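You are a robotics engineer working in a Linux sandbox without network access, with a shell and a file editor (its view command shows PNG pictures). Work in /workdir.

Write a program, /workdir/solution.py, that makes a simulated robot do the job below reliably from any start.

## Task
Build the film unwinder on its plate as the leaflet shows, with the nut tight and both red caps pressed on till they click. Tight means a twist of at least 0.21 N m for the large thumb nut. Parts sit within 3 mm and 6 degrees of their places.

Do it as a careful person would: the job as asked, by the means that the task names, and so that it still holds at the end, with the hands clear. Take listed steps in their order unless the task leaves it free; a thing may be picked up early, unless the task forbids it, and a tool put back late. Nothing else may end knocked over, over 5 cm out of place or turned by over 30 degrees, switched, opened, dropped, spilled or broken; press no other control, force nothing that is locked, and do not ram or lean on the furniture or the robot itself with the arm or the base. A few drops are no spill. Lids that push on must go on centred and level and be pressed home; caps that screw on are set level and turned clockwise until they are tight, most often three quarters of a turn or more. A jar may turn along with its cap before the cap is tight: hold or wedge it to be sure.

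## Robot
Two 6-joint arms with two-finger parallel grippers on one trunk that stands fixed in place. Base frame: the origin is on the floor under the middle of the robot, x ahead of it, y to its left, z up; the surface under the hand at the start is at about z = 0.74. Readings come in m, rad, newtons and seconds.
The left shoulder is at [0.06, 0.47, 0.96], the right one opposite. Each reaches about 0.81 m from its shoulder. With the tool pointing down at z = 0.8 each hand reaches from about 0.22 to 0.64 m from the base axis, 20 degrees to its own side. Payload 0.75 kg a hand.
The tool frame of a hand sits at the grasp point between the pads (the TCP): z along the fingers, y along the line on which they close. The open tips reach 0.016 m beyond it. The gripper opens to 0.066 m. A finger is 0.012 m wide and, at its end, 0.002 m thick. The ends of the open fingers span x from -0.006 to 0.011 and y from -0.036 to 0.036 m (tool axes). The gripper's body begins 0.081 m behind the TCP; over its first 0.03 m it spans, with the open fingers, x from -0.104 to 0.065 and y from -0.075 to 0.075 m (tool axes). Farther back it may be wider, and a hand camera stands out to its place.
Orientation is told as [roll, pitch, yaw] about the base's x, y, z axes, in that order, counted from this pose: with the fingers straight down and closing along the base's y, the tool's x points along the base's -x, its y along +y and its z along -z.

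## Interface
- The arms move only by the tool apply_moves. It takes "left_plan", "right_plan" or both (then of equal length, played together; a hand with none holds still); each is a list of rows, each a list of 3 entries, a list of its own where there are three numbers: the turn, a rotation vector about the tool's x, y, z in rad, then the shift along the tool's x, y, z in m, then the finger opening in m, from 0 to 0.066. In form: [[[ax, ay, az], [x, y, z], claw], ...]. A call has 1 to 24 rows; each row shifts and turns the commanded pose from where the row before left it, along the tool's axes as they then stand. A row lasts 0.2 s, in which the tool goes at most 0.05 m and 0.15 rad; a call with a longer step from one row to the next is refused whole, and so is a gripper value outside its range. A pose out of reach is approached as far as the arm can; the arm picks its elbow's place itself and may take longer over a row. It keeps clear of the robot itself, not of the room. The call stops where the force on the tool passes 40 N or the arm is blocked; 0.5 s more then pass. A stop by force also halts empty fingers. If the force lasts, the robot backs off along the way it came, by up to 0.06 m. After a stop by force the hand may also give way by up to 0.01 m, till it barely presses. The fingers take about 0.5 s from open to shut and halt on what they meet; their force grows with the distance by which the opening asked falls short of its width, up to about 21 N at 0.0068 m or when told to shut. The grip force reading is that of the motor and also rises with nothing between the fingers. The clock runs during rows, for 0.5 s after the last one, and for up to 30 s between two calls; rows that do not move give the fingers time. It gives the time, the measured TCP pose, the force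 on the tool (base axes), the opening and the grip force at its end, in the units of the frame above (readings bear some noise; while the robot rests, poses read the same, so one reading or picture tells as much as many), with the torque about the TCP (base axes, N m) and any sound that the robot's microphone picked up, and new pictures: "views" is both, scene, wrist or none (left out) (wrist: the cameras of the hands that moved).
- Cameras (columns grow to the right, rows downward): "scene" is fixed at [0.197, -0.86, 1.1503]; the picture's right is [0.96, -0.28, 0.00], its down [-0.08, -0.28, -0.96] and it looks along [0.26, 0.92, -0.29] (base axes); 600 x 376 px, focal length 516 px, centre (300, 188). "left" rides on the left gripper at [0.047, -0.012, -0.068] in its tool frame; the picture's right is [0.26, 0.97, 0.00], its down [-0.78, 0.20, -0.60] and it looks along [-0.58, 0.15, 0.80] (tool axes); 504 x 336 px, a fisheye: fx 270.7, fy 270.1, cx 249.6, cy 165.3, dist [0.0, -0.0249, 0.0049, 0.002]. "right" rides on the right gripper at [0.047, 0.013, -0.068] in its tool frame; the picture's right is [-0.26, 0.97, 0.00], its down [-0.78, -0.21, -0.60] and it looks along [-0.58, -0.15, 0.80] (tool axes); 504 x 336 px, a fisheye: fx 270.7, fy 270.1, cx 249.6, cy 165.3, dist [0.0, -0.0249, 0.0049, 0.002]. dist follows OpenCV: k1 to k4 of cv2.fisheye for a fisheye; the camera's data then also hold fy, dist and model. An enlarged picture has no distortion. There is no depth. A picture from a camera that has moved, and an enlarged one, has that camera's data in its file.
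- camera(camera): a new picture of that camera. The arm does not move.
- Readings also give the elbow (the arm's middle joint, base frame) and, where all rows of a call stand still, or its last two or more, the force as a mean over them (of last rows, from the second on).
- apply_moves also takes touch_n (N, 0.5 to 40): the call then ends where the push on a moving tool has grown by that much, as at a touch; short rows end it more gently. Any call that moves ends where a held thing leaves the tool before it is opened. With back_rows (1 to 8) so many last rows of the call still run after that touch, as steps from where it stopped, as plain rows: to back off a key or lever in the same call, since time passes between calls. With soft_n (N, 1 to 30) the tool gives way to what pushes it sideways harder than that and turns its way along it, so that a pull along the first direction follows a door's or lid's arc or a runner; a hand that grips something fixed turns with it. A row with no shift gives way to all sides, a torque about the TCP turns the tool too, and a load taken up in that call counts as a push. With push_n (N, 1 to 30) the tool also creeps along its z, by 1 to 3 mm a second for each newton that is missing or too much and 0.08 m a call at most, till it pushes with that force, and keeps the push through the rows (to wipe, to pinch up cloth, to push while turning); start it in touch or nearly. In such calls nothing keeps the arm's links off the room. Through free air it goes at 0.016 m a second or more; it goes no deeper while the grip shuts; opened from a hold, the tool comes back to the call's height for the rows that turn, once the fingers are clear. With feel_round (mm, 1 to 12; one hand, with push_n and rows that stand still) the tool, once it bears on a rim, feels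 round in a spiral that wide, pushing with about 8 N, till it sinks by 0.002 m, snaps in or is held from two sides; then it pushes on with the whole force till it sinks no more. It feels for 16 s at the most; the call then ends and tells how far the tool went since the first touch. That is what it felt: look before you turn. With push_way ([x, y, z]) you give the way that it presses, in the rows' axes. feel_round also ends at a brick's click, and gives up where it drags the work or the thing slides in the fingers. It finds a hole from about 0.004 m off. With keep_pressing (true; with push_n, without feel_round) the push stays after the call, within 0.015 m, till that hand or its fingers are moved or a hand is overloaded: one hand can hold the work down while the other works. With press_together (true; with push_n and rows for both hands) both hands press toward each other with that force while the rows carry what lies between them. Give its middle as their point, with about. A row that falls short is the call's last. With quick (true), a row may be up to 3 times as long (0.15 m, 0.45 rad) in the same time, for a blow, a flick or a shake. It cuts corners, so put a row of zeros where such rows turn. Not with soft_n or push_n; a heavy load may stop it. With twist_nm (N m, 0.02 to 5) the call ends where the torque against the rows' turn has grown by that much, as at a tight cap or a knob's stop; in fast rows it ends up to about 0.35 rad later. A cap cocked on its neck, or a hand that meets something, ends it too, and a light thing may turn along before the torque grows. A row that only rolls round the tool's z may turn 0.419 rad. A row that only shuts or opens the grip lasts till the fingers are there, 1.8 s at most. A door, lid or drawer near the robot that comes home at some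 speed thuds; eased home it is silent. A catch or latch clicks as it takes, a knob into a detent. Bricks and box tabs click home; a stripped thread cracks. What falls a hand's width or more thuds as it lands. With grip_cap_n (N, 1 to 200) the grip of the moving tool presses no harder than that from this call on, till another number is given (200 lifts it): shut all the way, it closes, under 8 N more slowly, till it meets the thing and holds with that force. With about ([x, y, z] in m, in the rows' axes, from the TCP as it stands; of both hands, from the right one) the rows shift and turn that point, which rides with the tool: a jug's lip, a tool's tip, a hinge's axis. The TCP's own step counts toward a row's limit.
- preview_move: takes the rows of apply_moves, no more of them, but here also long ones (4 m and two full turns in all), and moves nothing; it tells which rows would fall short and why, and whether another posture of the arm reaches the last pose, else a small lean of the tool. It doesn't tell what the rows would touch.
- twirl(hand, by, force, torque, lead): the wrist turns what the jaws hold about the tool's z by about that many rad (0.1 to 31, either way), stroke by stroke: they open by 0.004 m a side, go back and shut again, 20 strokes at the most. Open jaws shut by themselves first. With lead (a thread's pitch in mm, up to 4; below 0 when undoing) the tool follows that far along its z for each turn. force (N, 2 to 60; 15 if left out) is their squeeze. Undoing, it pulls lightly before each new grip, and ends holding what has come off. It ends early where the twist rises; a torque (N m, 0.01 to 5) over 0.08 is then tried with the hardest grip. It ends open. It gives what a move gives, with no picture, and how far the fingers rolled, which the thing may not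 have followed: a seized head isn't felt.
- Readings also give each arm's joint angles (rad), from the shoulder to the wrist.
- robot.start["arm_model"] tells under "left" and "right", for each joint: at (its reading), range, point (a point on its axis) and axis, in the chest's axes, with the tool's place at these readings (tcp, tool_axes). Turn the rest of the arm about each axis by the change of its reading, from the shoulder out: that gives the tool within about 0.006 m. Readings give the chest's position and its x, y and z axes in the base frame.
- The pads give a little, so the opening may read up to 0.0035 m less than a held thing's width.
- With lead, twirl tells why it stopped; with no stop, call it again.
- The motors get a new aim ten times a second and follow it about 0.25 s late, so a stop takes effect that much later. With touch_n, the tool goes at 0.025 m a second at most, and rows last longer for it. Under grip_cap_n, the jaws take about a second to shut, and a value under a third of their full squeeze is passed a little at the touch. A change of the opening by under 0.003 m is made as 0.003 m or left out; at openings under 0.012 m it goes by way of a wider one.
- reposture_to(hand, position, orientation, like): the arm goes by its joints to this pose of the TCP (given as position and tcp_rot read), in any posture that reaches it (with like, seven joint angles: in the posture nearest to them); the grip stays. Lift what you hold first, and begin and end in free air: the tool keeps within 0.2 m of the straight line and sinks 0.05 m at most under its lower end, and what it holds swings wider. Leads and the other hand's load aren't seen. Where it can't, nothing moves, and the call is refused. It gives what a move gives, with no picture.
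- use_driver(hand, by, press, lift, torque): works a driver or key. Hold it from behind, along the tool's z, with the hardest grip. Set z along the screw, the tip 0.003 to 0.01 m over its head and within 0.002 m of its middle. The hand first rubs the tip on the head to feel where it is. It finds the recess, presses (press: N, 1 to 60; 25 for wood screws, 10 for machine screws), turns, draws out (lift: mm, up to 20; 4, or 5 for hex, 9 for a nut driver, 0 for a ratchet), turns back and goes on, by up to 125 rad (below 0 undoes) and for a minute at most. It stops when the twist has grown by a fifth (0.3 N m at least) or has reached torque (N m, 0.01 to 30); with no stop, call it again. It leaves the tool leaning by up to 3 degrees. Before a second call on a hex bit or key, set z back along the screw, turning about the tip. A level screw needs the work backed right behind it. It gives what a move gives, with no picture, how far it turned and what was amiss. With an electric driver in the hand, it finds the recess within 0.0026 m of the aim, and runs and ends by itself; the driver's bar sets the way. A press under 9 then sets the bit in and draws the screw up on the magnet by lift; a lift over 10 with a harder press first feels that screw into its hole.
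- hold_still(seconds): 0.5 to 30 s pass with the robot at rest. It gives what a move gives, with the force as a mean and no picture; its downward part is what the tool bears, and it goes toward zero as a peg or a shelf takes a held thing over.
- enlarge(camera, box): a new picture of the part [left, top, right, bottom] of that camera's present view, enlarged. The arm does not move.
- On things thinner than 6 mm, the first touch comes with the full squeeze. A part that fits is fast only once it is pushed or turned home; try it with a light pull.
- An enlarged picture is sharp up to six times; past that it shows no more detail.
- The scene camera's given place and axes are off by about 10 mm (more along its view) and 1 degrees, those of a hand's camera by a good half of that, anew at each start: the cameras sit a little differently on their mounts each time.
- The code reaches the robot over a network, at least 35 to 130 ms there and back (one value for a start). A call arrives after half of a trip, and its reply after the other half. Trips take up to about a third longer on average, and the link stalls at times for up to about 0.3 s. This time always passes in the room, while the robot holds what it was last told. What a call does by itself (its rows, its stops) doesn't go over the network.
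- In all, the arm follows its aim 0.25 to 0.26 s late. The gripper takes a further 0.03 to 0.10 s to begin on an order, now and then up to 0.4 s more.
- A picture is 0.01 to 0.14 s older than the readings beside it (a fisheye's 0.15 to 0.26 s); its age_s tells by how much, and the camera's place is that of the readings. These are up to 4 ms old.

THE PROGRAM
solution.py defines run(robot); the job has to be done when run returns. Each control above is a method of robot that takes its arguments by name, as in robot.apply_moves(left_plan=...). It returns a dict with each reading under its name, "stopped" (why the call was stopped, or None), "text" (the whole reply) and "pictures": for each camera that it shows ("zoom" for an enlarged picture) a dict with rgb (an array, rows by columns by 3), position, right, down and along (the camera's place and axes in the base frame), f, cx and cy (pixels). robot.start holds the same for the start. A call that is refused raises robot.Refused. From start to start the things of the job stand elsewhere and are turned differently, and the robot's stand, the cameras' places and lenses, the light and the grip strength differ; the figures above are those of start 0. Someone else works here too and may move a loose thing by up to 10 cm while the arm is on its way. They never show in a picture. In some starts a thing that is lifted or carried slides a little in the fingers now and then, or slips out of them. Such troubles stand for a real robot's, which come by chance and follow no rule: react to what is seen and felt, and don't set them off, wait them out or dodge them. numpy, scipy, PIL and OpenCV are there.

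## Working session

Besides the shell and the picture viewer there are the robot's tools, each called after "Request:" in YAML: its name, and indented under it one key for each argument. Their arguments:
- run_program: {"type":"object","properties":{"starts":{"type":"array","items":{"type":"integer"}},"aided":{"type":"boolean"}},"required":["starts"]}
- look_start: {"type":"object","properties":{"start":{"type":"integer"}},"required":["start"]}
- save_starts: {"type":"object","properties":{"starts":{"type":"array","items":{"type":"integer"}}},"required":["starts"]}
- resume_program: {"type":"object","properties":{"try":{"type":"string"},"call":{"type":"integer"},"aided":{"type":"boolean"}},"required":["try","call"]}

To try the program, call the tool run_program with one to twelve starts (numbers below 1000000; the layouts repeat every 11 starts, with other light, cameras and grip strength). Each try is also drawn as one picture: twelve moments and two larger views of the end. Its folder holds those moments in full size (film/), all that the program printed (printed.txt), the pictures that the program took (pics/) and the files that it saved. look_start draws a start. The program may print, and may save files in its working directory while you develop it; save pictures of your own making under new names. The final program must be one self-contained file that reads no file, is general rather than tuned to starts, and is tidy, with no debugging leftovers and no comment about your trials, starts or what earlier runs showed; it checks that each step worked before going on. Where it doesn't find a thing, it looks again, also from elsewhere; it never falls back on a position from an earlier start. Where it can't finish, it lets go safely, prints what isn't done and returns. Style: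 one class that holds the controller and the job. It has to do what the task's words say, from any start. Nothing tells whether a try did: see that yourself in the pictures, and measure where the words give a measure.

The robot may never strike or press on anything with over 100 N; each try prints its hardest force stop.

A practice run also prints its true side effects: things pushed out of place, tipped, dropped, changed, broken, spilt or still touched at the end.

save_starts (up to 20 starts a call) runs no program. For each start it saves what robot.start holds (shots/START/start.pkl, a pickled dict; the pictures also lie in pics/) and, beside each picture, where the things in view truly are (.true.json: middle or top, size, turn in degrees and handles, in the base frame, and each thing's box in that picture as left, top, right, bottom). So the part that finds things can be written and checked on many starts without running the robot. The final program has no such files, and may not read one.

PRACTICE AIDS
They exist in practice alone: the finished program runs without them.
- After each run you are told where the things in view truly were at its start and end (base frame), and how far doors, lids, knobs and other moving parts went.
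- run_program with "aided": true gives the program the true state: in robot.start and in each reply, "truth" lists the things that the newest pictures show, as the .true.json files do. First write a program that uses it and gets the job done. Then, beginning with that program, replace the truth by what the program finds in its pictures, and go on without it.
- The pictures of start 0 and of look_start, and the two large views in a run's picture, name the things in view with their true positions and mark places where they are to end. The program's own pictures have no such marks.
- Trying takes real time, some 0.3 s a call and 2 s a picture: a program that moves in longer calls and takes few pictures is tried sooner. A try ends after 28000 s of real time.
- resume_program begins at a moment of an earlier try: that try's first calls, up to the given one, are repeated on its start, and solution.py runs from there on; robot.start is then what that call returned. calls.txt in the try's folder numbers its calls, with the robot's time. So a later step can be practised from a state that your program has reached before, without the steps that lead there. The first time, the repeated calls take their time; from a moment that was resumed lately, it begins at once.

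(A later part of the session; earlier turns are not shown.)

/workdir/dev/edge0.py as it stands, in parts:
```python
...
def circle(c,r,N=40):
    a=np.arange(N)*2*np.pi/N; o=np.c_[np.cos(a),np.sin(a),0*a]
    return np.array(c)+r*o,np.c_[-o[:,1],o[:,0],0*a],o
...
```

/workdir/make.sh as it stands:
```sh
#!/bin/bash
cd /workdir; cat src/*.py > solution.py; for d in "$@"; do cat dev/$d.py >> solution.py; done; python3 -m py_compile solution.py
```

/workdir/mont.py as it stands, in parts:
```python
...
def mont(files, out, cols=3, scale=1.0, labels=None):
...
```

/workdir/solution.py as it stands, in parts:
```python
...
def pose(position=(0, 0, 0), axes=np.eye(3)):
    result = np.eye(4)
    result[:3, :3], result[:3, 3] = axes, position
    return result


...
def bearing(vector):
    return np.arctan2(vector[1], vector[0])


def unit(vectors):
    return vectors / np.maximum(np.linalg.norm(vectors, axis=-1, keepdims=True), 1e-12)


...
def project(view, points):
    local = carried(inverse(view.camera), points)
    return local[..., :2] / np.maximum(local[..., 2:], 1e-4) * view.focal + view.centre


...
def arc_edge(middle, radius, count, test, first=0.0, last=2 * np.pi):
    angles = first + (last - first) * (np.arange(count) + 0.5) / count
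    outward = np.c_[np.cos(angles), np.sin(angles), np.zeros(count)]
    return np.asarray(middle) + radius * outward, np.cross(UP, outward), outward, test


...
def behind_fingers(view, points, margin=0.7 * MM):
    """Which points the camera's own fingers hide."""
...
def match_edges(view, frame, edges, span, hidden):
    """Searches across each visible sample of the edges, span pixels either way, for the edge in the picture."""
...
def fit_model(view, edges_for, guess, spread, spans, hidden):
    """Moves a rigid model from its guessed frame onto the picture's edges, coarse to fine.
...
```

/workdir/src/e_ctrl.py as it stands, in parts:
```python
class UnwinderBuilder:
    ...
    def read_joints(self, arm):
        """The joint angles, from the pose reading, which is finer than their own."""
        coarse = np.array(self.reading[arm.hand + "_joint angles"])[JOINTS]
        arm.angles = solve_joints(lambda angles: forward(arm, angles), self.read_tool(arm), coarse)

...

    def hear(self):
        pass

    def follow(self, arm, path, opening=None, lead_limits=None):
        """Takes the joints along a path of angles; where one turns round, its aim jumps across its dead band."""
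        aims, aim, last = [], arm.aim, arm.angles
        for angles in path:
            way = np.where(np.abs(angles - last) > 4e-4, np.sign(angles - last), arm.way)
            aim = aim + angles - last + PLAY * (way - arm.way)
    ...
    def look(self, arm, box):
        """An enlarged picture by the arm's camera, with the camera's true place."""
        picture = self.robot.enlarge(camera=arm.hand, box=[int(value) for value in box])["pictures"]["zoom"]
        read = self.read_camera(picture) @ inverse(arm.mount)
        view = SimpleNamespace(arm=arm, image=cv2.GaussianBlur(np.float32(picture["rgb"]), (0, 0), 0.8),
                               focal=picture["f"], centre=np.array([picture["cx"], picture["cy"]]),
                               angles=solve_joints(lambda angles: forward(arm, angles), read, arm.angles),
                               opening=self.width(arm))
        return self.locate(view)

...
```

```bash
cd /workdir && cat runs/007_start0/printed.txt; cat dev/kin1.py; cat dev/base.py; cat dev/e4.py; cat runs/007_start0/calls.txt | head -30
```

```text
fingers True [-9.83  2.51 16.76 -4.58  4.38  7.11]
plate 0.89581645 [ 0.47 -0.09  0.75] 0.22850441932678223
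0.9438202247191011 None
fingers True [-3.06  1.57  7.62  0.98  1.68 -2.11]
plate 0.88571876 [ 0.48 -0.1   0.75] 0.22743749618530273
0.9904761904761905 0
True [ 479.32 -103.25  747.92]
left pred err [ -2.3   -0.1   -3.61  24.81   0.47 -68.06] 0.89 225 True lead [ 2.45  0.1  11.77  2.45 -9.44 -5.26] [-6.82  2.83  1.21]
left pred err [ 4.08  1.49  0.58  1.24 -8.83 19.02] 0.89 171 True lead [ 2.73 14.94 -0.79 -4.99 -3.88 10.61] [ 7.6  -2.27  4.61]
left pred err [ -3.8    3.37   3.08 -13.88  -1.97 -12.05] 0.86 201 True lead [ -3.81 -34.72  10.39   7.89  -7.1   -7.18] [-3.99  6.3   6.56]
left pred err [-1.6   0.86  6.3   1.1  -2.58 -9.14] 0.9 228 True lead [ -1.33 -45.44  19.91  -0.37  -4.81  -3.58] [-2.37  0.74  4.28]
left pred err [ 3.05  0.33 -2.1  -0.15 -9.97 22.99] 0.9 179 True lead [  2.46  12.85  -6.33  -2.54 -10.11   9.89] [ 2.98 -1.42 -9.46]
left pred err [-0.18  4.89 -2.67  7.22  1.39 17.91] 0.9 156 True lead [ -2.5  -23.07  16.77   3.45   1.32   5.65] [-2.11  3.67 -7.31]
left pred err [ 1.57 -1.51  3.74 -9.89 -9.53 -1.62] 0.87 218 True lead [ -2.98 -43.55  26.81   5.02 -20.62  -5.74] [ 4.59 -4.4   7.8 ]
[  3.19 -23.27  10.71  10.   -37.88  55.59   2.47  88.69  23.8   99.64   0.   -10.04   2.61  16.49  -4.06  10.57   8.18] [ 481.54 -106.56  749.51]
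guard film roll settle True 5.5 [ 0.14 -0.16  0.6  -5.41 -4.04 -1.47] lead [-1.19  8.6  -2.31  2.27 -4.93  0.84]
right pred err [ 2.62  1.85 -1.35  2.05  2.88  1.71] 0.88 221 True lead [ 1.64  2.78 -0.7  -0.89  2.25 -9.49] [-1.47 -6.66  9.53]
right pred err [ 0.11  0.61  1.23  6.28 -7.51  9.43] 0.86 204 True lead [ -2.8  -32.09   8.79   2.74  -6.81  -4.47] [0.37 1.06 4.92]
right pred err [  0.19   0.42  -0.09  -6.45  -2.63 -10.  ] 0.88 211 True lead [  5.36 -23.6    5.44 -16.5   -6.49  18.44] [ 1.39  1.32 -3.25]
right pred err [ 0.34 -0.59  0.98 -4.73  6.51 -8.61] 0.87 215 True lead [ 1.61  6.13 -5.07  1.87  3.64  5.55] [-0.1  -0.56  1.78]
right pred err [-0.1  -0.23 -0.25  1.9   2.15  8.51] 0.87 201 True lead [-2.66  6.85 10.58  4.39 -9.62 -9.38] [-1.46 -0.42 -2.43]
right pred err [-1.62 -1.87  0.6  -5.44  3.7   2.66] 0.86 188 True lead [  2.64   6.62  -3.24   0.86   3.52 -10.49] [0.37 1.24 0.55]
right pred err [-0.5  -0.67  0.62 -0.45 -0.79 -2.5 ] 0.87 220 True lead [  0.32 -19.15   4.59   0.91  -9.16   4.24] [ 0.57  1.83 -1.21]
[  1.97  28.34 -15.   -14.    13.86  15.41 -30.1  -12.81   6.07 -51.26  -0.05  -3.21   1.13   7.34  -2.57   6.07  -4.55] [ 482.28 -103.48  747.54]
brake washer settle False 9.4 [ 0.53  0.53  1.5   1.07 -5.76  1.45] lead [  5.22   3.14  -1.28 -11.7    1.53   6.88]
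roll hub settle True 8.0 [-0.02  0.02 -1.47 -2.96  3.81  3.17] lead [  4.02 -15.12   4.81   5.93  -4.07  -8.6 ]
clamp disc settle False 9.8 [-0.34  0.39  1.    5.09 -1.97  3.33] lead [ -3.05   0.25  10.49   7.46  -1.41 -12.12]
black guide roller settle True 4.9 [-0.02 -0.22 -0.67  1.12 -4.58  0.24] lead [ 1.22  3.13 -2.07 -6.95 -8.19  2.59]
white guide roller settle True 3.1 [-0.26 -0.07  1.38 -0.09 -2.37 -0.8 ] lead [ 2.5  -1.11 -3.05 -8.74 -0.38  0.31]
large thumb nut settle True 2.4 [ 0.    0.05  1.28  5.21 -1.92 -2.39] lead [-1.42  3.96  6.32  6.17  1.56 -4.71]
red end cap settle True 1.6 [ 0.38  0.11  0.47 -1.37 -4.62  0.67] lead [ -1.7    7.5   -6.43 -12.85  -0.86   3.52]
red end cap settle False 9.6 [-0.41 -1.15 -1.71 -7.02  6.65  1.72] lead [ -3.52 -36.8    1.32   1.93   2.14  -6.97]
from kin0 import *
LL=pickle.load(open('runs/004_start0/log.pkl','rb')); st=LL[-1]['r']
L=[l for l in LL if l['tag']=='cal']; cams=pickle.load(open('dev/cams3.pkl','rb')); C=np.array([.4803,-.105,.748])
np.set_printoptions(linewidth=200,suppress=True)
for h in ('right','left'):
    arm=Arm(st['arm_model'][h]); D=[]
    for l,(pc,Rc) in zip(L,cams):
        if l['cam']!=h: continue
        c=Cam(l['pic']); p=np.array(l['r'][h+'_position']); R=rpy(l['r'][h+'_tcp_rot']); q=np.array(l['r'][h+'_joint angles'])[J6]
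        _,_,J,A,P=arm.fk(q,True)
        W=P[4]; g=[(P[1]+P[2])/2,(P[2]+W)/2,W+.1*R[:,2]]; m=[.8,.9,1.1]
        tau=np.array([sum(mm*np.cross(gg-P[j],[0,0,-9.81])@A[j] for k,(gg,mm) in enumerate(zip(g,m)) if j<=[1,3,5][k]) for j in range(6)])
        D.append((c.p,c.R,p,R,J,tau,pc+C,Rc))
    def res(x,mode):
        out=[]
        for cp,cR,p,R,J,tau,pt,Rt in D:
            dq=x[:6]+np.r_[0,x[12]*tau[1],x[13]*tau[2],x[14]*tau[3],x[14]*tau[4],0]*mode
            d=J@dq; p2=p+d[:3]; dR=rv(d[3:]); R2=dR@R
            cp2=p2+dR@(cp-p)+R2@x[6:9]; cR2=rv(R2@x[9:12])@dR@cR
            e=lg(Rt@cR2.T)
            # error of the point 0.1 m ahead of the camera
            out.append(np.r_[((pt+Rt[:,2]*.1)-(cp2+cR2[:,2]*.1))*1e3,e*1e2])
        return np.array(out)
    for mode in (0,1):
        s=least_squares(lambda x:np.r_[res(x,mode).ravel(),x[:6]/.03*.2,x[6:9]/.005*.2,x[9:12]/.01*.2,x[12:]/.02*.2],np.zeros(15),x_scale=.01)
        print(h,mode,(s.x*1e3).round(1),res(s.x,mode).std(0).round(2))
    print(res(s.x,1).round(1)[:16].T)
import numpy as np, pickle, os, time
from scipy.spatial.transform import Rotation as Rot
R0=np.diag([-1.,1,-1])
def rv(v): return Rot.from_rotvec(v).as_matrix()
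def lg(R): return Rot.from_matrix(R).as_rotvec()
def rpy(a): return Rot.from_euler('xyz',a).as_matrix()@R0
def toolR(yaw,lean=0.,roll=0.):
    return rv([0,0,yaw])@rv([0,-lean,0])@R0@rv([0,0,roll])
SH={'left':np.array([.06,.47,.96]),'right':np.array([.06,-.47,.96])}
def azim(h,p): return np.arctan2(p[1]-SH[h][1],p[0]-SH[h][0])
class X:
    def __init__(s,robot):
        s.robot=robot; s.r=dict(robot.start); s.log=[]
        s.cmd={h:s.pose(h) for h in SH}; s.open={h:.066 for h in SH}
    def pose(s,h): return np.array(s.r[h+'_position']),rpy(s.r[h+'_tcp_rot'])
    def upd(s,r):
        s.r.update({k:v for k,v in r.items() if k not in('pictures',)}); return r
    def rows(s,h,p,R,op=None,step=.03,astep=.12,n=None):
        p0,R0_=s.cmd[h]
        if op is not None: s.open[h]=op
        w=lg(R0_.T@R); d=np.array(p)-p0
        n=n or int(max(1,np.ceil(np.linalg.norm(d)/step),np.ceil(np.linalg.norm(w)/astep)))
        out=[]
        for i in range(n):
            Ri=R0_@rv(w*i/n)
            out.append([(w/n).tolist(),(Ri.T@d/n).tolist(),s.open[h]])
        s.cmd[h]=(np.array(p,float),R)
        return out
    def go(s,h,p,R,op=None,still=0,step=.03,n=None,**kw):
        rows=s.rows(h,p,R,op,step=step,n=n)+[[[0,0,0],[0,0,0],s.open[h]]]*still
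        while rows:
            r=s.upd(s.robot.apply_moves(**{h+'_plan':rows[:24]},**kw)); rows=rows[24:]
            if r['stopped']: print('STOP',r['stopped']); break
        return r
    def err(s,h):
        p,R=s.pose(h); return np.round((p-s.cmd[h][0])*1e3,1),np.round(np.degrees(lg(R@s.cmd[h][1].T)),2)
    def shot(s,cam,box=None,tag=''):
        r=s.robot.camera(camera=cam) if box is None else s.robot.enlarge(camera=cam,box=[int(b) for b in box])
        pic=list(r['pictures'].values())[0]
        s.log.append(dict(tag=tag,cam=cam,box=box,pic=pic,r={k:v for k,v in s.r.items() if k not in('pictures','text')},truth=r.get('truth')))
        return pic
    def save(s,name='log.pkl'): pickle.dump(s.log,open(name,'wb'))
def fish_project(pic,P):
    d=np.array(P)-np.array(pic['position']); x,y,z=d@np.array(pic['right']),d@np.array(pic['down']),d@np.array(pic['along'])
    if 'dist' not in pic: return pic['cx']+pic['f']*x/z,pic['cy']+pic['f']*y/z
    r=np.hypot(x,y); th=np.arctan2(r,z); k=pic['dist']; td=th*(1+k[0]*th**2+k[1]*th**4+k[2]*th**6+k[3]*th**8)
    return pic['cx']+pic['f']*td*x/r,pic['cy']+pic['fy']*td*y/r
def run(robot):
    x=X(robot); rec=[]
    x.go('left',[.3,.3,1.0],toolR(0)); x.go('right',[.3,-.3,1.0],toolR(0))
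    P={};R={}
    def both(d,n=1,tag='',**kw):
        for h in SH: P[h]=P[h]+d[h]
        x.upd(robot.apply_moves(**{h+'_plan':x.rows(h,P[h],R[h],n=n) for h in SH},**kw))
        rec.append({h:dict(c=x.cmd[h],m=x.pose(h),F=np.r_[x.r[h+'_wrist_force'],x.r[h+'_moment']],t=x.r['clock'],tag=tag) for h in SH})
    def start():
        for h,s,dist,lean in(('left',1,.64,.35),('right',-1,.5,0)):
            az=-s*.55; P[h]=SH[h]+[dist*np.cos(az),dist*np.sin(az),.03]; R[h]=toolR(az,lean)
            x.go(h,P[h]+[0,0,.04],R[h]); x.go(h,P[h],R[h])
    for step,n,N in((.00002,1,15),(.0002,1,25),(.001,1,25),(.004,1,20),(.004,8,20)):
        start()
        for i in range(N): both({h:np.array([0,0,-step]) for h in SH},n,f'{step} {n}')
    start(); T={h:P[h].copy() for h in SH}
    for i in range(30):
        both({h:np.r_[(T[h]-x.pose(h)[0])[:2]*.6,-.0005] for h in SH},1,'loop')
        for h in SH: rec[-1][h]['c']=(np.r_[T[h][:2],P[h][2]],R[h])
    pickle.dump((rec,robot.start['arm_model']),open('rec.pkl','wb'))
1 1.0 s apply_moves
2 2.0 s apply_moves
3 2.1 s enlarge
4 2.5 s enlarge
5 4.5 s apply_moves
6 6.9 s apply_moves
7 7.0 s enlarge
8 8.9 s apply_moves
9 9.0 s enlarge
10 10.8 s apply_moves
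11 10.9 s enlarge
12 12.9 s apply_moves
13 13.0 s enlarge
14 14.9 s apply_moves
15 15.0 s enlarge
16 16.4 s apply_moves
17 16.5 s enlarge
18 18.4 s apply_moves
19 18.4 s enlarge
20 20.9 s apply_moves
21 21.7 s apply_moves
22 22.5 s apply_moves
23 23.3 s apply_moves
24 24.1 s apply_moves
25 24.8 s apply_moves
26 25.6 s apply_moves
27 26.4 s apply_moves
28 26.5 s enlarge
29 27.7 s apply_moves
30 30.3 s apply_moves
```

View /workdir/start0/pics/000_scene.png

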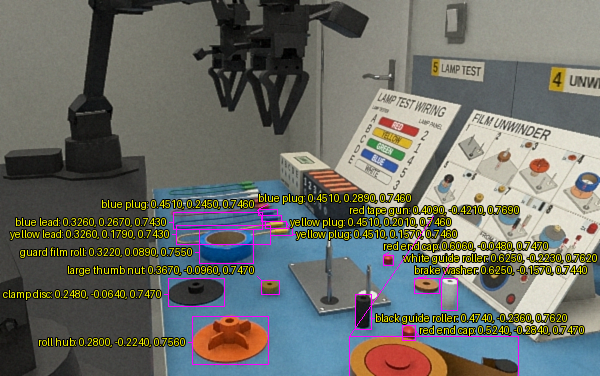

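```bash
cd /workdir && cat mont.py && python3 - <<'E'
import pickle,cv2,numpy as np
views,plate,s,truth=pickle.load(open('runs/007_start0/views.pkl','rb'))
fs=[]
for i,v in enumerate(views):
    if v.tag not in('cal','survey'):
        cv2.imwrite(f'v/h{i}.png',v.image[...,::-1]); fs.append(f'v/h{i}.png'); print(i,v.tag,v.focal,v.image.shape,v.truth)
from mont import mont
mont('v/hover.png',3,1.0,fs)
E
python3 - <<'E'
import re
p='/workdir/src/e_ctrl.py'; s=open(p).read()
s=s.replace('''        picture = self.robot.enlarge(camera=arm.hand''','''        self.wait(0.5)
        picture = self.robot.enlarge(camera=arm.hand''')
s=s.replace('''    def hear(self):
        pass
''','''    def hear(self):
        pass

    def wait(self, seconds):
        self.reading = self.robot.hold_still(seconds=seconds)
        for each in self.arms.values():
            self.read_joints(each)
''')
open(p,'w').write(s)
E
./make.sh d1
```

```text
import sys, numpy as np
from PIL import Image, ImageDraw
def mont(files, out, cols=3, scale=1.0, labels=None):
    ims=[Image.open(f).convert('RGB') if isinstance(f,str) else Image.fromarray(f) for f in files]
    ims=[i.resize((int(i.width*scale),int(i.height*scale)),Image.LANCZOS) for i in ims]
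    w=max(i.width for i in ims);h=max(i.height for i in ims)
    rows=(len(ims)+cols-1)//cols
    M=Image.new('RGB',(w*cols,h*rows))
    d=ImageDraw.Draw(M)
    for k,i in enumerate(ims):
        M.paste(i,((k%cols)*w,(k//cols)*h))
        l=labels[k] if labels else (files[k][-28:] if isinstance(files[k],str) else str(k))
        d.text(((k%cols)*w+2,(k//cols)*h+2),l,fill=(255,255,0))
    M.save(out)
if __name__=='__main__':
    mont(sys.argv[4:],sys.argv[1],int(sys.argv[2]),float(sys.argv[3]))
9 guard film roll 453.1 (504, 504, 3) {'name': 'guard film roll', 'centre': [0.322, 0.089, 0.755], 'size': [0.104, 0.104, 0.03], 'yaw': -88.0, 'tilt': 0, 'foot_top_z': [0.74, 0.77]}
17 brake washer 890.7 (504, 504, 3) {'name': 'brake washer', 'centre': [0.625, -0.157, 0.744], 'size': [0.04, 0.04, 0.008], 'yaw': 161.0, 'tilt': 0, 'foot_top_z': [0.74, 0.748]}
18 roll hub 483.9 (504, 504, 3) {'name': 'roll hub', 'centre': [0.28, -0.224, 0.756], 'size': [0.104, 0.104, 0.032], 'yaw': -105.0, 'tilt': 0, 'foot_top_z': [0.74, 0.772]}
19 clamp disc 556.9 (504, 504, 3) {'name': 'clamp disc', 'centre': [0.248, -0.064, 0.747], 'size': [0.092, 0.092, 0.015], 'yaw': -46.0, 'tilt': 0, 'foot_top_z': [0.74, 0.755]}
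20 black guide roller 1071.6 (504, 504, 3) {'name': 'black guide roller', 'centre': [0.474, -0.236, 0.762], 'size': [0.022, 0.022, 0.044], 'yaw': -136.0, 'tilt': 0, 'foot_top_z': [0.74, 0.784]}
21 white guide roller 1065.0 (504, 504, 3) {'name': 'white guide roller', 'centre': [0.625, -0.223, 0.762], 'size': [0.022, 0.022, 0.044], 'yaw': -103.0, 'tilt': 0, 'foot_top_z': [0.74, 0.784]}
22 large thumb nut 1011.8 (504, 504, 3) {'name': 'large thumb nut', 'centre': [0.367, -0.096, 0.747], 'size': [0.03, 0.03, 0.014], 'yaw': 87.0, 'tilt': 0, 'foot_top_z': [0.74, 0.754]}
23 red end cap 1244.4 (504, 504, 3) {'name': 'red end cap', 'centre': [0.524, -0.284, 0.747], 'size': [0.018, 0.018, 0.015], 'yaw': -118.0, 'tilt': 0, 'foot_top_z': [0.74, 0.755]}
24 red end cap 1121.6 (504, 504, 3) {'name': 'red end cap', 'centre': [0.606, -0.048, 0.747], 'size': [0.018, 0.018, 0.015], 'yaw': -147.0, 'tilt': 0, 'foot_top_z': [0.74, 0.755]}Traceback (most recent call last):
  File "<stdin>", line 8, in <module>
  File "/workdir/mont.py", line 4, in mont
    ims=[Image.open(f).convert('RGB') if isinstance(f,str) else Image.fromarray(f) for f in files]
         ~~~~~~~~~~^^^
    fp = builtins.open(filename, "rb")
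IsADirectoryError: [Errno 21] Is a directory: 'v'
```

View /workdir/v/hover.png

```text
The path /workdir/v/hover.png does not exist. Please provide a valid path.
```

```bash
cd /workdir && python3 mont.py v/hover.png 3 1.0 v/h9.png v/h1[789].png v/h2[0-4].png
```

```text
(no output)
```

View /workdir/v/hover.png

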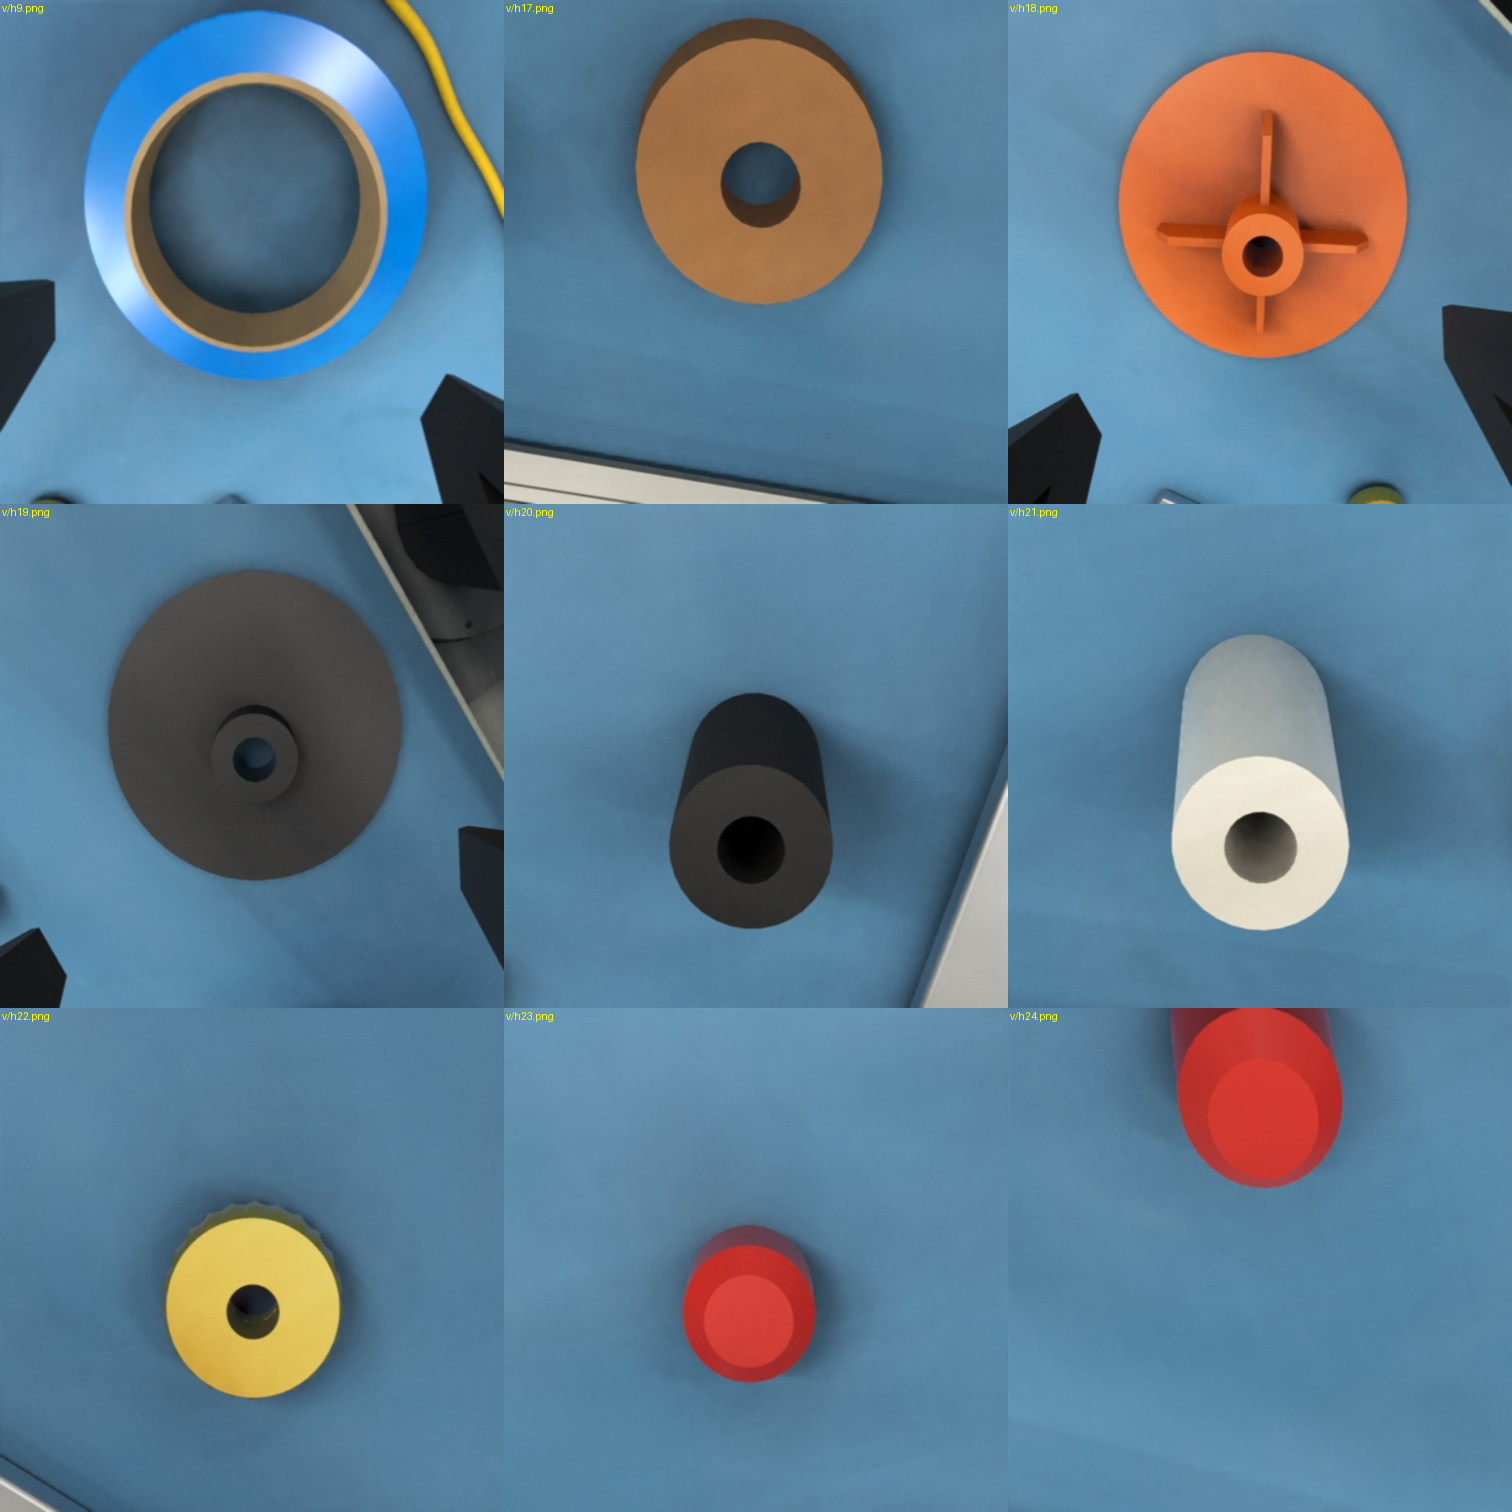

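Request:
run_program:
  starts: [0,3]
  aided: true

```text
start 0: the program ran to its end; ended at 152 s after 153 calls; force stops 0; side effects: none; picture: runs/008_start0/film.png
truly, at the start (base frame, m): brake washer middle [0.625, -0.157, 0.744], turned 161.0 degrees; roll hub middle [0.28, -0.224, 0.756], turned -105.0 degrees; guard film roll middle [0.322, 0.089, 0.755], turned -88.0 degrees; clamp disc middle [0.248, -0.064, 0.747], turned -46.0 degrees; black guide roller middle [0.474, -0.236, 0.762], turned -136.0 degrees; white guide roller middle [0.625, -0.223, 0.762], turned -103.0 degrees; large thumb nut middle [0.367, -0.096, 0.747], turned 87.0 degrees; red end cap middle [0.524, -0.284, 0.747], turned -118.0 degrees; red end cap middle [0.606, -0.048, 0.747], turned -147.0 degrees; yellow lead middle [0.326, 0.179, 0.743]; yellow plug middle [0.451, 0.157, 0.746], turned 90.0 degrees; yellow plug middle [0.451, 0.201, 0.746], turned 90.0 degrees; blue lead middle [0.326, 0.267, 0.743]; red tape gun middle [0.409, -0.421, 0.769], turned 10.0 degrees; blue plug middle [0.451, 0.245, 0.746], turned 90.0 degrees; blue plug middle [0.451, 0.289, 0.746], turned 90.0 degrees
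truly, at the end (base frame, m): brake washer middle [0.625, -0.157, 0.744], turned 161.0 degrees; roll hub middle [0.28, -0.224, 0.756], turned -105.0 degrees; guard film roll middle [0.322, 0.089, 0.755], turned -88.0 degrees; clamp disc middle [0.248, -0.064, 0.747], turned -46.0 degrees; black guide roller middle [0.474, -0.236, 0.762], turned -136.0 degrees; white guide roller middle [0.625, -0.223, 0.762], turned -103.0 degrees; large thumb nut middle [0.367, -0.096, 0.747], turned 87.0 degrees; red end cap middle [0.524, -0.284, 0.747], turned -118.0 degrees; red end cap middle [0.606, -0.048, 0.747], turned -147.0 degrees; unwinder leaflet middle [0.786, -0.14, 0.873], turned -91.0 degrees; red lead middle [0.326, 0.355, 0.743]; blue lead middle [0.326, 0.267, 0.743]; yellow lead middle [0.326, 0.179, 0.743]; yellow plug middle [0.451, 0.157, 0.746], turned 90.0 degrees; red plug middle [0.451, 0.333, 0.746], turned 90.0 degrees; blue plug middle [0.451, 0.289, 0.746], turned 90.0 degrees
truly, parts that move: brown carton left bottom flap turns from 90 (shut) to 0 (open) degrees: 0 at the start, 0 to 0 on the way, 0 at the end
3  0.21] 0.91 155 True lead [ -2.75 -28.7   15.34   3.47  -4.42   7.81] [-2.11  2.41 -6.96]
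left pred err [ 0.19  0.1  -0.06 -1.3  -2.63  0.03] 0.86 217 True lead [ -4.5  -37.48  13.5    5.45  -9.1   -4.57] [ 2.   -1.32  9.24]
[ -1.96   4.26  -4.9   15.95 -26.72  35.13  -5.13  16.17  34.1   -1.46  -0.   -10.09   2.45  16.44  -4.59  12.28   7.86] [ 484.14 -109.73  749.76]
guard film roll settle True 2.3 [-0.27 -0.18  0.3   2.2   2.04  0.19] lead [ 0.81 13.75 -7.43 -0.43  2.17  3.09]
right pred err [ 0.07 -0.05 -0.12  1.37  1.81 -0.67] 0.88 220 True lead [ 2.86  4.76 -2.24  1.56  0.1  -2.78] [ 0.95 -3.03 10.81]
right pred err [-0.64  0.11  0.61  0.85 -4.01 -0.87] 0.85 201 True lead [ -2.64 -28.67   8.54   3.25  -7.32  -8.37] [-0.45 -1.43 -0.14]
right pred err [ 0.65  0.23  0.21 -2.1  -1.04 -1.67] 0.88 207 True lead [  7.12 -18.25   5.67  -9.75  -8.94  10.64] [-0.02  1.68 -3.82]
right pred err [ 0.67  0.09  0.09 -0.38 -1.52 -0.81] 0.88 217 True lead [ 3.34 10.12 -9.72  1.34  6.26  1.3 ] [ 0.9  -0.79  4.27]
right pred err [ 0.13 -0.01  0.38 -0.55 -2.47 -0.26] 0.85 194 True lead [ -3.02   4.08  12.04   2.6  -10.65  -6.39] [-0.53 -1.54 -0.6 ]
right pred err [-0.21 -0.13 -0.33  0.16 -0.95 -0.04] 0.85 186 True lead [ 2.41  2.57  1.76  1.06  0.38 -1.61] [-0.8   0.8   1.26]
right pred err [-0.03 -0.13  0.48 -0.91 -1.35 -0.25] 0.88 222 True lead [  1.91 -18.15   0.88  -3.83  -7.35   9.08] [ 1.38  2.56 -1.65]
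[ -7.55   2.3   -1.69 -11.24   9.05  15.27  -5.54  -5.09  15.    12.04   0.    -3.16   1.4    7.42   0.54   5.42  -2.6 ] [ 483.52 -109.23  750.21]
brake washer settle False 9.5 [-0.98  0.69 -5.42 -2.97  9.07 -2.31] lead [  0.87   9.03 -12.33  -3.74   6.24  -2.41]
roll hub settle False 9.5 [ 0.37  0.15 -1.82 -1.3   3.53  0.35] lead [ -3.15 -14.51   1.52   7.23  -4.29  -8.9 ]
clamp disc settle True 6.6 [ -0.19  -0.03  -0.27 -10.15   4.36   0.86] lead [ -1.57 -26.52   6.58  10.49  -3.2  -13.47]
black guide roller settle True 0.8 [ 0.33 -0.13  0.22 -6.75 -6.02 -0.33] lead [ 1.06  5.09 10.33 -9.71 -9.87  4.3 ]
white guide roller settle True 8.1 [-0.09  0.36 -0.59  1.09  5.04  1.33] lead [  2.44 -37.04  16.36  -4.83 -13.42  -6.44]
large thumb nut settle True 4.0 [-0.08 -0.17 -0.54  2.9  -0.65  1.14] lead [-0.09  3.85  0.58  1.15 -3.99  2.97]
red end cap settle False 9.8 [-0.27  0.72 -0.61  1.77  9.85 -0.95] lead [ -1.09 -27.6    1.72  -4.89  -3.51  -3.79]
red end cap settle True 8.9 [ 0.05  0.4  -1.39 -1.48  2.02  0.55] lead [  6.1  -38.59   7.45  -4.03 -10.69   0.75]

start 3: the program ran to its end; ended at 140 s after 137 calls; force stops 0; side effects: none; picture: runs/008_start3/film.png
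truly, at the start (base frame, m): brake washer middle [0.608, -0.057, 0.744], turned 115.0 degrees; roll hub middle [0.324, -0.199, 0.756], turned -88.0 degrees; guard film roll middle [0.321, 0.086, 0.755], turned -180.0 degrees; clamp disc middle [0.291, -0.048, 0.747], turned 150.0 degrees; black guide roller middle [0.466, -0.212, 0.762], turned -1.0 degrees; white guide roller middle [0.606, -0.289, 0.762], turned 0.0 degrees; large thumb nut middle [0.592, -0.167, 0.747], turned -163.0 degrees; red end cap middle [0.55, 0.15, 0.747], turned 108.0 degrees; red end cap middle [0.507, 0.143, 0.747], turned 77.0 degrees; yellow lead middle [0.326, 0.229, 0.743]; yellow plug middle [0.451, 0.207, 0.746], turned 90.0 degrees; yellow plug middle [0.451, 0.251, 0.746], turned 90.0 degrees; red tape gun middle [0.409, -0.371, 0.769], turned 10.0 degrees; blue lead middle [0.326, 0.317, 0.743]; blue plug middle [0.451, 0.295, 0.746], turned 90.0 degrees; blue plug middle [0.451, 0.339, 0.746], turned 90.0 degrees
truly, at the end (base frame, m): brake washer middle [0.608, -0.057, 0.744], turned 115.0 degrees; roll hub middle [0.324, -0.199, 0.756], turned -88.0 degrees; guard film roll middle [0.321, 0.086, 0.755], turned -180.0 degrees; clamp disc middle [0.291, -0.048, 0.747], turned 150.0 degrees; black guide roller middle [0.466, -0.212, 0.762], turned -1.0 degrees; white guide roller middle [0.606, -0.289, 0.762], turned 0.0 degrees; large thumb nut middle [0.592, -0.167, 0.747], turned -163.0 degrees; red end cap middle [0.55, 0.15, 0.747], turned 108.0 degrees; red end cap middle [0.507, 0.143, 0.747], turned 77.0 degrees; unwinder leaflet middle [0.76, -0.117, 0.873], turned -92.0 degrees; blue lead middle [0.326, 0.317, 0.743]; red lead middle [0.326, 0.405, 0.743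]; yellow lead middle [0.326, 0.229, 0.743]; red tape gun middle [0.409, -0.371, 0.769], turned 10.0 degrees; blue plug middle [0.451, 0.339, 0.746], turned 90.0 degrees; blue plug middle [0.451, 0.295, 0.746], turned 90.0 degrees
truly, parts that move: brown carton left bottom flap turns from 90 (shut) to 0 (open) degrees: 0 at the start, 0 to 0 on the way, 0 at the end; brown carton left wall turns from 90 (shut) to 0 (open) degrees: 2 at the start, 2 to 2 on the way, 2 at the end; brown carton front bottom flap turns from 90 (shut) to 0 (open) degrees: 0 at the start, 0 to 0 on the way, 0 at the end
red err [ 0.35  0.6  -0.95 -0.26 -8.45  0.42] 0.85 134 True lead [  1.15 -36.79  11.73   0.97  -1.19   3.51] [-0.44 -0.47  5.84]
left pred err [-0.42  0.11  0.07  3.45  1.47  0.28] 0.85 214 True lead [ -2.71 -25.17  -3.61   2.13   0.88  -2.19] [ 2.75 -0.03 -1.65]
[ -1.61  14.26 -20.87  18.86 -15.     7.02 -17.84  15.46   5.06  31.37  -0.02   4.3   -4.39   4.16   9.14   2.71   7.32] [485.93 -59.38 749.94]
guard film roll settle True 5.6 [ 0.36  0.16  1.12 -5.37 -4.6  -2.1 ] lead [-4.25 12.93 -8.55  5.34  5.1  -4.75]
red end cap settle True 3.3 [-0.29  0.14  1.14  1.52 -1.42 -4.21] lead [  1.84 -46.81  22.59  -6.85 -12.67   2.46]
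red end cap settle True 3.4 [-0.3  -0.13 -0.55 -1.41  2.47 -1.22] lead [ 3.44  5.98  1.33 -7.99  0.47  4.18]
right pred err [ 1.3  -2.6  -3.65  5.16  1.89  2.72] 0.88 217 True lead [ 2.54 10.47 -8.76 -1.25 -0.01 -6.16] [4.9  0.11 7.25]
right pred err [-0.52  0.43  0.17 -0.86  0.37  1.92] 0.8 187 True lead [ -3.05 -30.67   0.61   0.11  -4.08  -0.14] [-0.5  -0.43  4.96]
right pred err [-0.27  1.39  0.56 -0.96 -2.29  0.02] 0.86 202 True lead [  1.87 -21.22  -1.63  -1.9   -2.8    3.62] [-0.17  1.43 -3.66]
right pred err [ 0.71 -0.54 -0.38  4.9  -4.16  1.41] 0.83 203 True lead [ 1.81  2.31  2.78  0.15 -4.95  4.73] [ 0.06 -1.59  1.1 ]
right pred err [ 0.15  0.09 -0.25  1.3   0.38  0.94] 0.83 192 True lead [-5.4  12.58 -0.26  4.88 -1.57 -9.32] [ 0.69 -0.43 -2.34]
right pred err [ 0.05  0.11 -0.31  2.11  2.14  1.2 ] 0.85 201 True lead [ 1.24  6.94 -5.27  2.16  1.4  -3.51] [-0.84  1.35  2.42]
right pred err [-0.21 -0.2   1.06 -3.12  3.31 -2.24] 0.85 215 True lead [  1.21 -24.35  -2.97   0.64  -2.25  -5.61] [0.99 0.6  1.51]
[  0.65  15.79 -11.05 -53.25  25.41  84.81 -10.7    4.35  -0.67  52.05  -0.02  -0.02   0.07  -0.86   3.3   -0.84   2.75] [482.48 -61.12 748.88]
brake washer settle True 1.8 [ 0.02  0.06  1.07  5.31 -1.99 -1.2 ] lead [  1.5  -43.84  14.95   1.08 -14.3    2.32]
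roll hub settle True 6.0 [0.02 0.11 0.82 2.62 0.29 8.91] lead [ 1.91  8.97 -2.76  7.6   0.8  -4.81]
clamp disc settle False 9.7 [ 1.68  1.   -0.3  -7.69 -4.98 -1.5 ] lead [ -4.41  11.52 -22.55   7.56  15.37  -6.86]
black guide roller settle True 7.2 [-0.    0.04 -0.67 -2.63  4.45 -0.16] lead [ -3.85 -25.11  -3.4    2.58  -3.68   4.06]
white guide roller settle False 10.1 [-0.2   0.23  2.97 -0.42 -1.98  0.81] lead [-0.78  1.22  2.14 -4.62 -1.13 -0.27]
large thumb nut settle True 0.8 [ 0.31 -0.18 -0.32  4.89 -1.91  3.38] lead [ -5.44  -1.6   11.67   3.06 -10.03  -3.39]
```

```bash
cd /workdir && cat runs/008_start0/printed.txt | cut -c1-150 | head -16; echo; cat runs/008_start3/printed.txt | cut -c1-150| head -16
```

```text
fingers True [-9.82  2.52 16.73 -4.57  4.46  7.24]
plate 0.90141016 [ 0.47 -0.09  0.75] 0.23728656768798828
0.9555555555555556 None
fingers True [-3.07  1.56  7.64  0.91  1.8  -2.06]
plate 0.88665307 [ 0.48 -0.1   0.75] 0.21835803985595703
0.9906542056074766 0
True [ 479.18 -103.93  747.84]
left pred err [ -0.3    1.62  -0.8   23.3   -2.56 -56.05] 0.89 225 True lead [  0.73  -2.29  16.56   3.   -13.93  -1.02] [-3.83  5.1   4.29]
left pred err [ 1.58  1.86  0.13  5.8  -3.62  1.06] 0.91 173 True lead [ 0.52 18.39 -8.82 -1.65  4.81  0.43] [ 4.93  1.94 -3.26]
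left pred err [-0.19 -2.18  0.36  0.11  4.11 -1.71] 0.88 204 True lead [ -1.84 -33.06   5.34  -1.21  -3.4    1.76] [-1.76 -2.21  7.53]
left pred err [ 0.   -1.15 -0.3  -2.71  0.99 -0.  ] 0.91 229 True lead [  1.61 -43.21   9.16  -4.87  -3.08   0.84] [-2.11 -1.44  5.8 ]
left pred err [-0.01 -0.07 -0.36 -2.3  -1.11 -1.11] 0.9 169 True lead [ 0.78  9.33 -7.38  1.05  0.94  1.35] [ 1.5   1.43 -7.68]
left pred err [ 0.38  0.51 -0.47 -2.07  0.83  0.21] 0.91 155 True lead [ -2.75 -28.7   15.34   3.47  -4.42   7.81] [-2.11  2.41 -6.96]
left pred err [ 0.19  0.1  -0.06 -1.3  -2.63  0.03] 0.86 217 True lead [ -4.5  -37.48  13.5    5.45  -9.1   -4.57] [ 2.   -1.32  9.24]
[ -1.96   4.26  -4.9   15.95 -26.72  35.13  -5.13  16.17  34.1   -1.46  -0.   -10.09   2.45  16.44  -4.59  12.28   7.86] [ 484.14 -109.73  749.76]
guard film roll settle True 2.3 [-0.27 -0.18  0.3   2.2   2.04  0.19] lead [ 0.81 13.75 -7.43 -0.43  2.17  3.09]

fingers True [ 4.12 -5.26  4.55  0.73  1.39  1.58]
plate 0.9118076 [ 0.48 -0.04  0.75] 0.21899676322937012
0.9416666666666667 0
True [481.63 -58.87 748.59]
fingers True [-0.01 -0.3  -0.98  0.89 -0.95  0.39]
plate 0.82194865 [ 0.46 -0.03  0.75] 0.21835732460021973
1.0 0
True [483.68 -60.52 747.62]
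left pred err [-0.56 -1.61 -0.61  3.85  0.87 -1.45] 0.89 167 True lead [-1.65 11.01 -0.29 -1.4   0.91 -8.3 ] [-5.51  0.   -1.66]
left pred err [-1.55 -0.23 -1.12 -6.37 -3.29 -0.47] 0.84 211 True lead [  1.8   -5.37  27.17  -2.42 -18.52   8.26] [-1.69 -2.7   0.57]
left pred err [ 1.78 -0.47  1.38  2.73  5.52  4.9 ] 0.86 196 True lead [ -7.07 -36.93  14.15   8.49  -8.56 -16.19] [ 5.84 -3.71  5.71]
left pred err [-0.27 -0.97  0.23  4.23  1.75  0.06] 0.88 223 True lead [ -0.16 -34.23  -4.6   -2.26   0.69  -2.59] [-1.77 -2.48  1.3 ]
left pred err [ 0.26 -0.05  0.3   2.63 -0.32  0.94] 0.85 204 True lead [  5.17   9.38   0.38  -6.74 -10.32   7.24] [-0.35  1.27 -8.56]
left pred err [ 0.35  0.6  -0.95 -0.26 -8.45  0.42] 0.85 134 True lead [  1.15 -36.79  11.73   0.97  -1.19   3.51] [-0.44 -0.47  5.84]
left pred err [-0.42  0.11  0.07  3.45  1.47  0.28] 0.85 214 True lead [ -2.71 -25.17  -3.61   2.13   0.88  -2.19] [ 2.75 -0.03 -1.65]
[ -1.61  14.26 -20.87  18.86 -15.     7.02 -17.84  15.46   5.06  31.37  -0.02   4.3   -4.39   4.16   9.14   2.71   7.32] [485.93 -59.38 749.94]
```

```bash
cd /workdir && cat > dev/dims.py <<'E'
import sys; sys.path.insert(0,'/workdir')
import pickle, numpy as np, cv2
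from solution import *
from scipy.optimize import least_squares
from mont import mont
np.set_printoptions(linewidth=200,suppress=True,precision=2)
# circles: r, z, arc ('all','near','far'), first is reference (z fixed)
M={'washer':[(20,8,'all'),(6.5,8,'all'),(20,0,'near'),(6.5,0,'far')],
'hub':[(13,32,'all'),(6.5,32,'all'),(52,3,'all'),(13,3,'near')],
'film':[(52,30,'all'),(38,30,'all'),(40.5,30,'all'),(38,0,'far')],
'disc':[(6.5,15,'all'),(12,15,'near'),(46,3,'all'),(12,3,'near')],
'roller':[(11,44,'all'),(4.5,44,'all'),(11,0,'near')],
'nut':[(14,14,'all'),(4,14,'all'),(15,0,'near')],
'cap':[(6,15,'all'),(9,11,'all'),(9,0,'near')]}
out=[]
for run in sys.argv[1:]:
  views,plate,s,truth=pickle.load(open(f'runs/{run}/views.pkl','rb'))
  for v in views:
    if v.tag in('cal','survey'): continue
    v.image=np.float32(v.image); k=[k for k in M if k in v.tag][0]; C=np.array(M[k],object)
    c=np.r_[v.truth['centre'][:2],.74]+np.r_[plate[:3,3]-((.4803,-.105,.748) if 'start0' in run else (.480,-.057,.748))]
    rz=np.array([[r,z] for r,z,_ in M[k]],float)*1e-3
    def edges(eye,rz):
        E=[]
        for (r,z),(_,_,a) in zip(rz,M[k]):
            b=bearing(eye)+(np.pi if a=='far' else 0); h=np.pi if a=='all' else .9
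            E.append(arc_edge((0,0,z),r,60,lambda i,o:np.ones(i.shape[:-1],bool),b-h,b+h))
        return E
    fit=fit_model(v,lambda eye:edges(eye,rz),pose(c),[.02,.02,.003,1e-4,1e-4,1e-4],(60,40,20,10),lambda p:behind_fingers(v,p)); c=fit.frame[:3,3]
    for span in (14,8,4):
        D=[]
        for e in edges(v.camera[:3,3]-c,rz):
            l,p,n,f=match_edges(v,pose(c),[e],span,lambda p:behind_fingers(v,p)); D.append((unit(l[f,:2]),p[f],n[f]))
        def res(x):
            q=x[3:].reshape(-1,2); o=[((project(v,x[:3]+np.c_[u*r,np.full(len(u),z)])-p)*n).sum(1) for (u,p,n),(r,z) in zip(D,q)]
            fix=[(q[0,1]-M[k][0][1]*1e-3)*1e5]+[(r-m[0]*1e-3)*(1e5 if 2*m[0]==round(v.truth['size'][0]*1e3) else 1e2) for (r,z),m in zip(q,M[k])]
            return np.concatenate(o+[fix])
        x=least_squares(res,np.r_[c,rz.ravel()],loss='cauchy',x_scale=1e-3).x; c=x[:3]; rz=x[3:].reshape(-1,2)
    print(v.tag,(c*1e3),(c-np.r_[v.truth['centre'][:2],.74])*1e3,(rz*1e3).tolist().__repr__() and [tuple(np.round(a*1e3,2).tolist()) for a in rz])
    im=np.uint8(v.image).copy()
    for e in edges(v.camera[:3,3]-c,rz):
        for p in project(v,c+e[0]): cv2.circle(im,(int(p[0]),int(p[1])),1,(0,255,0),-1)
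    out.append(im)
mont(out,'v/dims.png',6,.6)
E
python3 dev/dims.py 008_start0 008_start3
```

```text
guard film roll [326.52  85.23 740.34] [ 4.52 -3.77  0.34] [(52.0, 30.0), (38.03, 30.44), (40.12, 30.55), (37.89, 0.73)]
brake washer [ 628.28 -162.8   742.5 ] [ 3.28 -5.8   2.5 ] [(20.0, 8.0), (6.52, 8.0), (20.0, 8.01), (6.55, 0.02)]
roll hub [ 282.44 -225.93  741.6 ] [ 2.44 -1.93  1.6 ] [(12.99, 32.0), (6.47, 32.09), (52.0, 2.77), (13.0, 3.11)]
clamp disc [252.1  -65.42 741.79] [ 4.1  -1.42  1.79] [(6.49, 15.0), (13.0, 15.09), (46.0, 3.11), (13.0, 15.09)]
black guide roller [ 476.54 -240.73  741.63] [ 2.54 -4.73  1.63] [(11.0, 44.0), (4.53, 44.07), (11.0, -0.31)]
white guide roller [ 628.15 -229.76  742.65] [ 3.15 -6.76  2.65] [(11.0, 44.0), (4.52, 44.0), (11.0, -0.03)]
large thumb nut [375.5  -96.52 720.12] [  8.5   -0.52 -19.88] [(16.05, 14.0), (4.9, 13.99), (15.0, -5.64)]
red end cap [ 526.54 -289.13  745.86] [ 2.54 -5.13  5.86] [(6.83, 15.0), (9.0, 7.98), (9.0, 8.02)]
red end cap [610.45 -53.9  743.37] [ 4.45 -5.9   3.37] [(5.99, 15.0), (9.0, 11.96), (9.0, 0.0)]
guard film roll [325.24  80.46 738.19] [ 4.24 -5.54 -1.81] [(52.0, 30.0), (38.21, 34.33), (40.09, 30.88), (38.04, 0.24)]
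red end cap [555.1  142.96 741.  ] [ 5.1  -7.04  1.  ] [(5.99, 15.0), (9.0, 11.87), (9.0, -0.01)]
red end cap [511.74 135.89 741.02] [ 4.74 -7.11  1.02] [(5.99, 15.0), (9.0, 11.85), (9.0, -0.01)]
brake washer [610.08 -66.75 740.72] [ 2.08 -9.75  0.72] [(20.0, 8.0), (6.52, 8.09), (20.0, 2726.63), (6.53, 0.11)]
roll hub [ 326.   -202.38  740.26] [ 2.   -3.38  0.26] [(13.0, 32.0), (6.48, 32.11), (52.0, 2.8), (12.93, 2.63)]
clamp disc [293.85 -50.26 740.68] [ 2.85 -2.26  0.68] [(6.5, 15.0), (13.01, 15.05), (46.0, 3.23), (13.01, 15.06)]
black guide roller [ 467.7  -218.76  739.7 ] [ 1.7  -6.76 -0.3 ] [(11.0, 44.0), (4.53, 44.07), (11.0, -0.54)]
white guide roller [ 605.67 -298.48  739.22] [-0.33 -9.48 -0.78] [(11.0, 44.0), (4.52, 44.02), (11.0, -0.44)]
large thumb nut [ 593.99 -175.36  736.61] [ 1.99 -8.36 -3.39] [(14.5, 14.0), (4.43, 13.98), (15.0, 4.53)]
```

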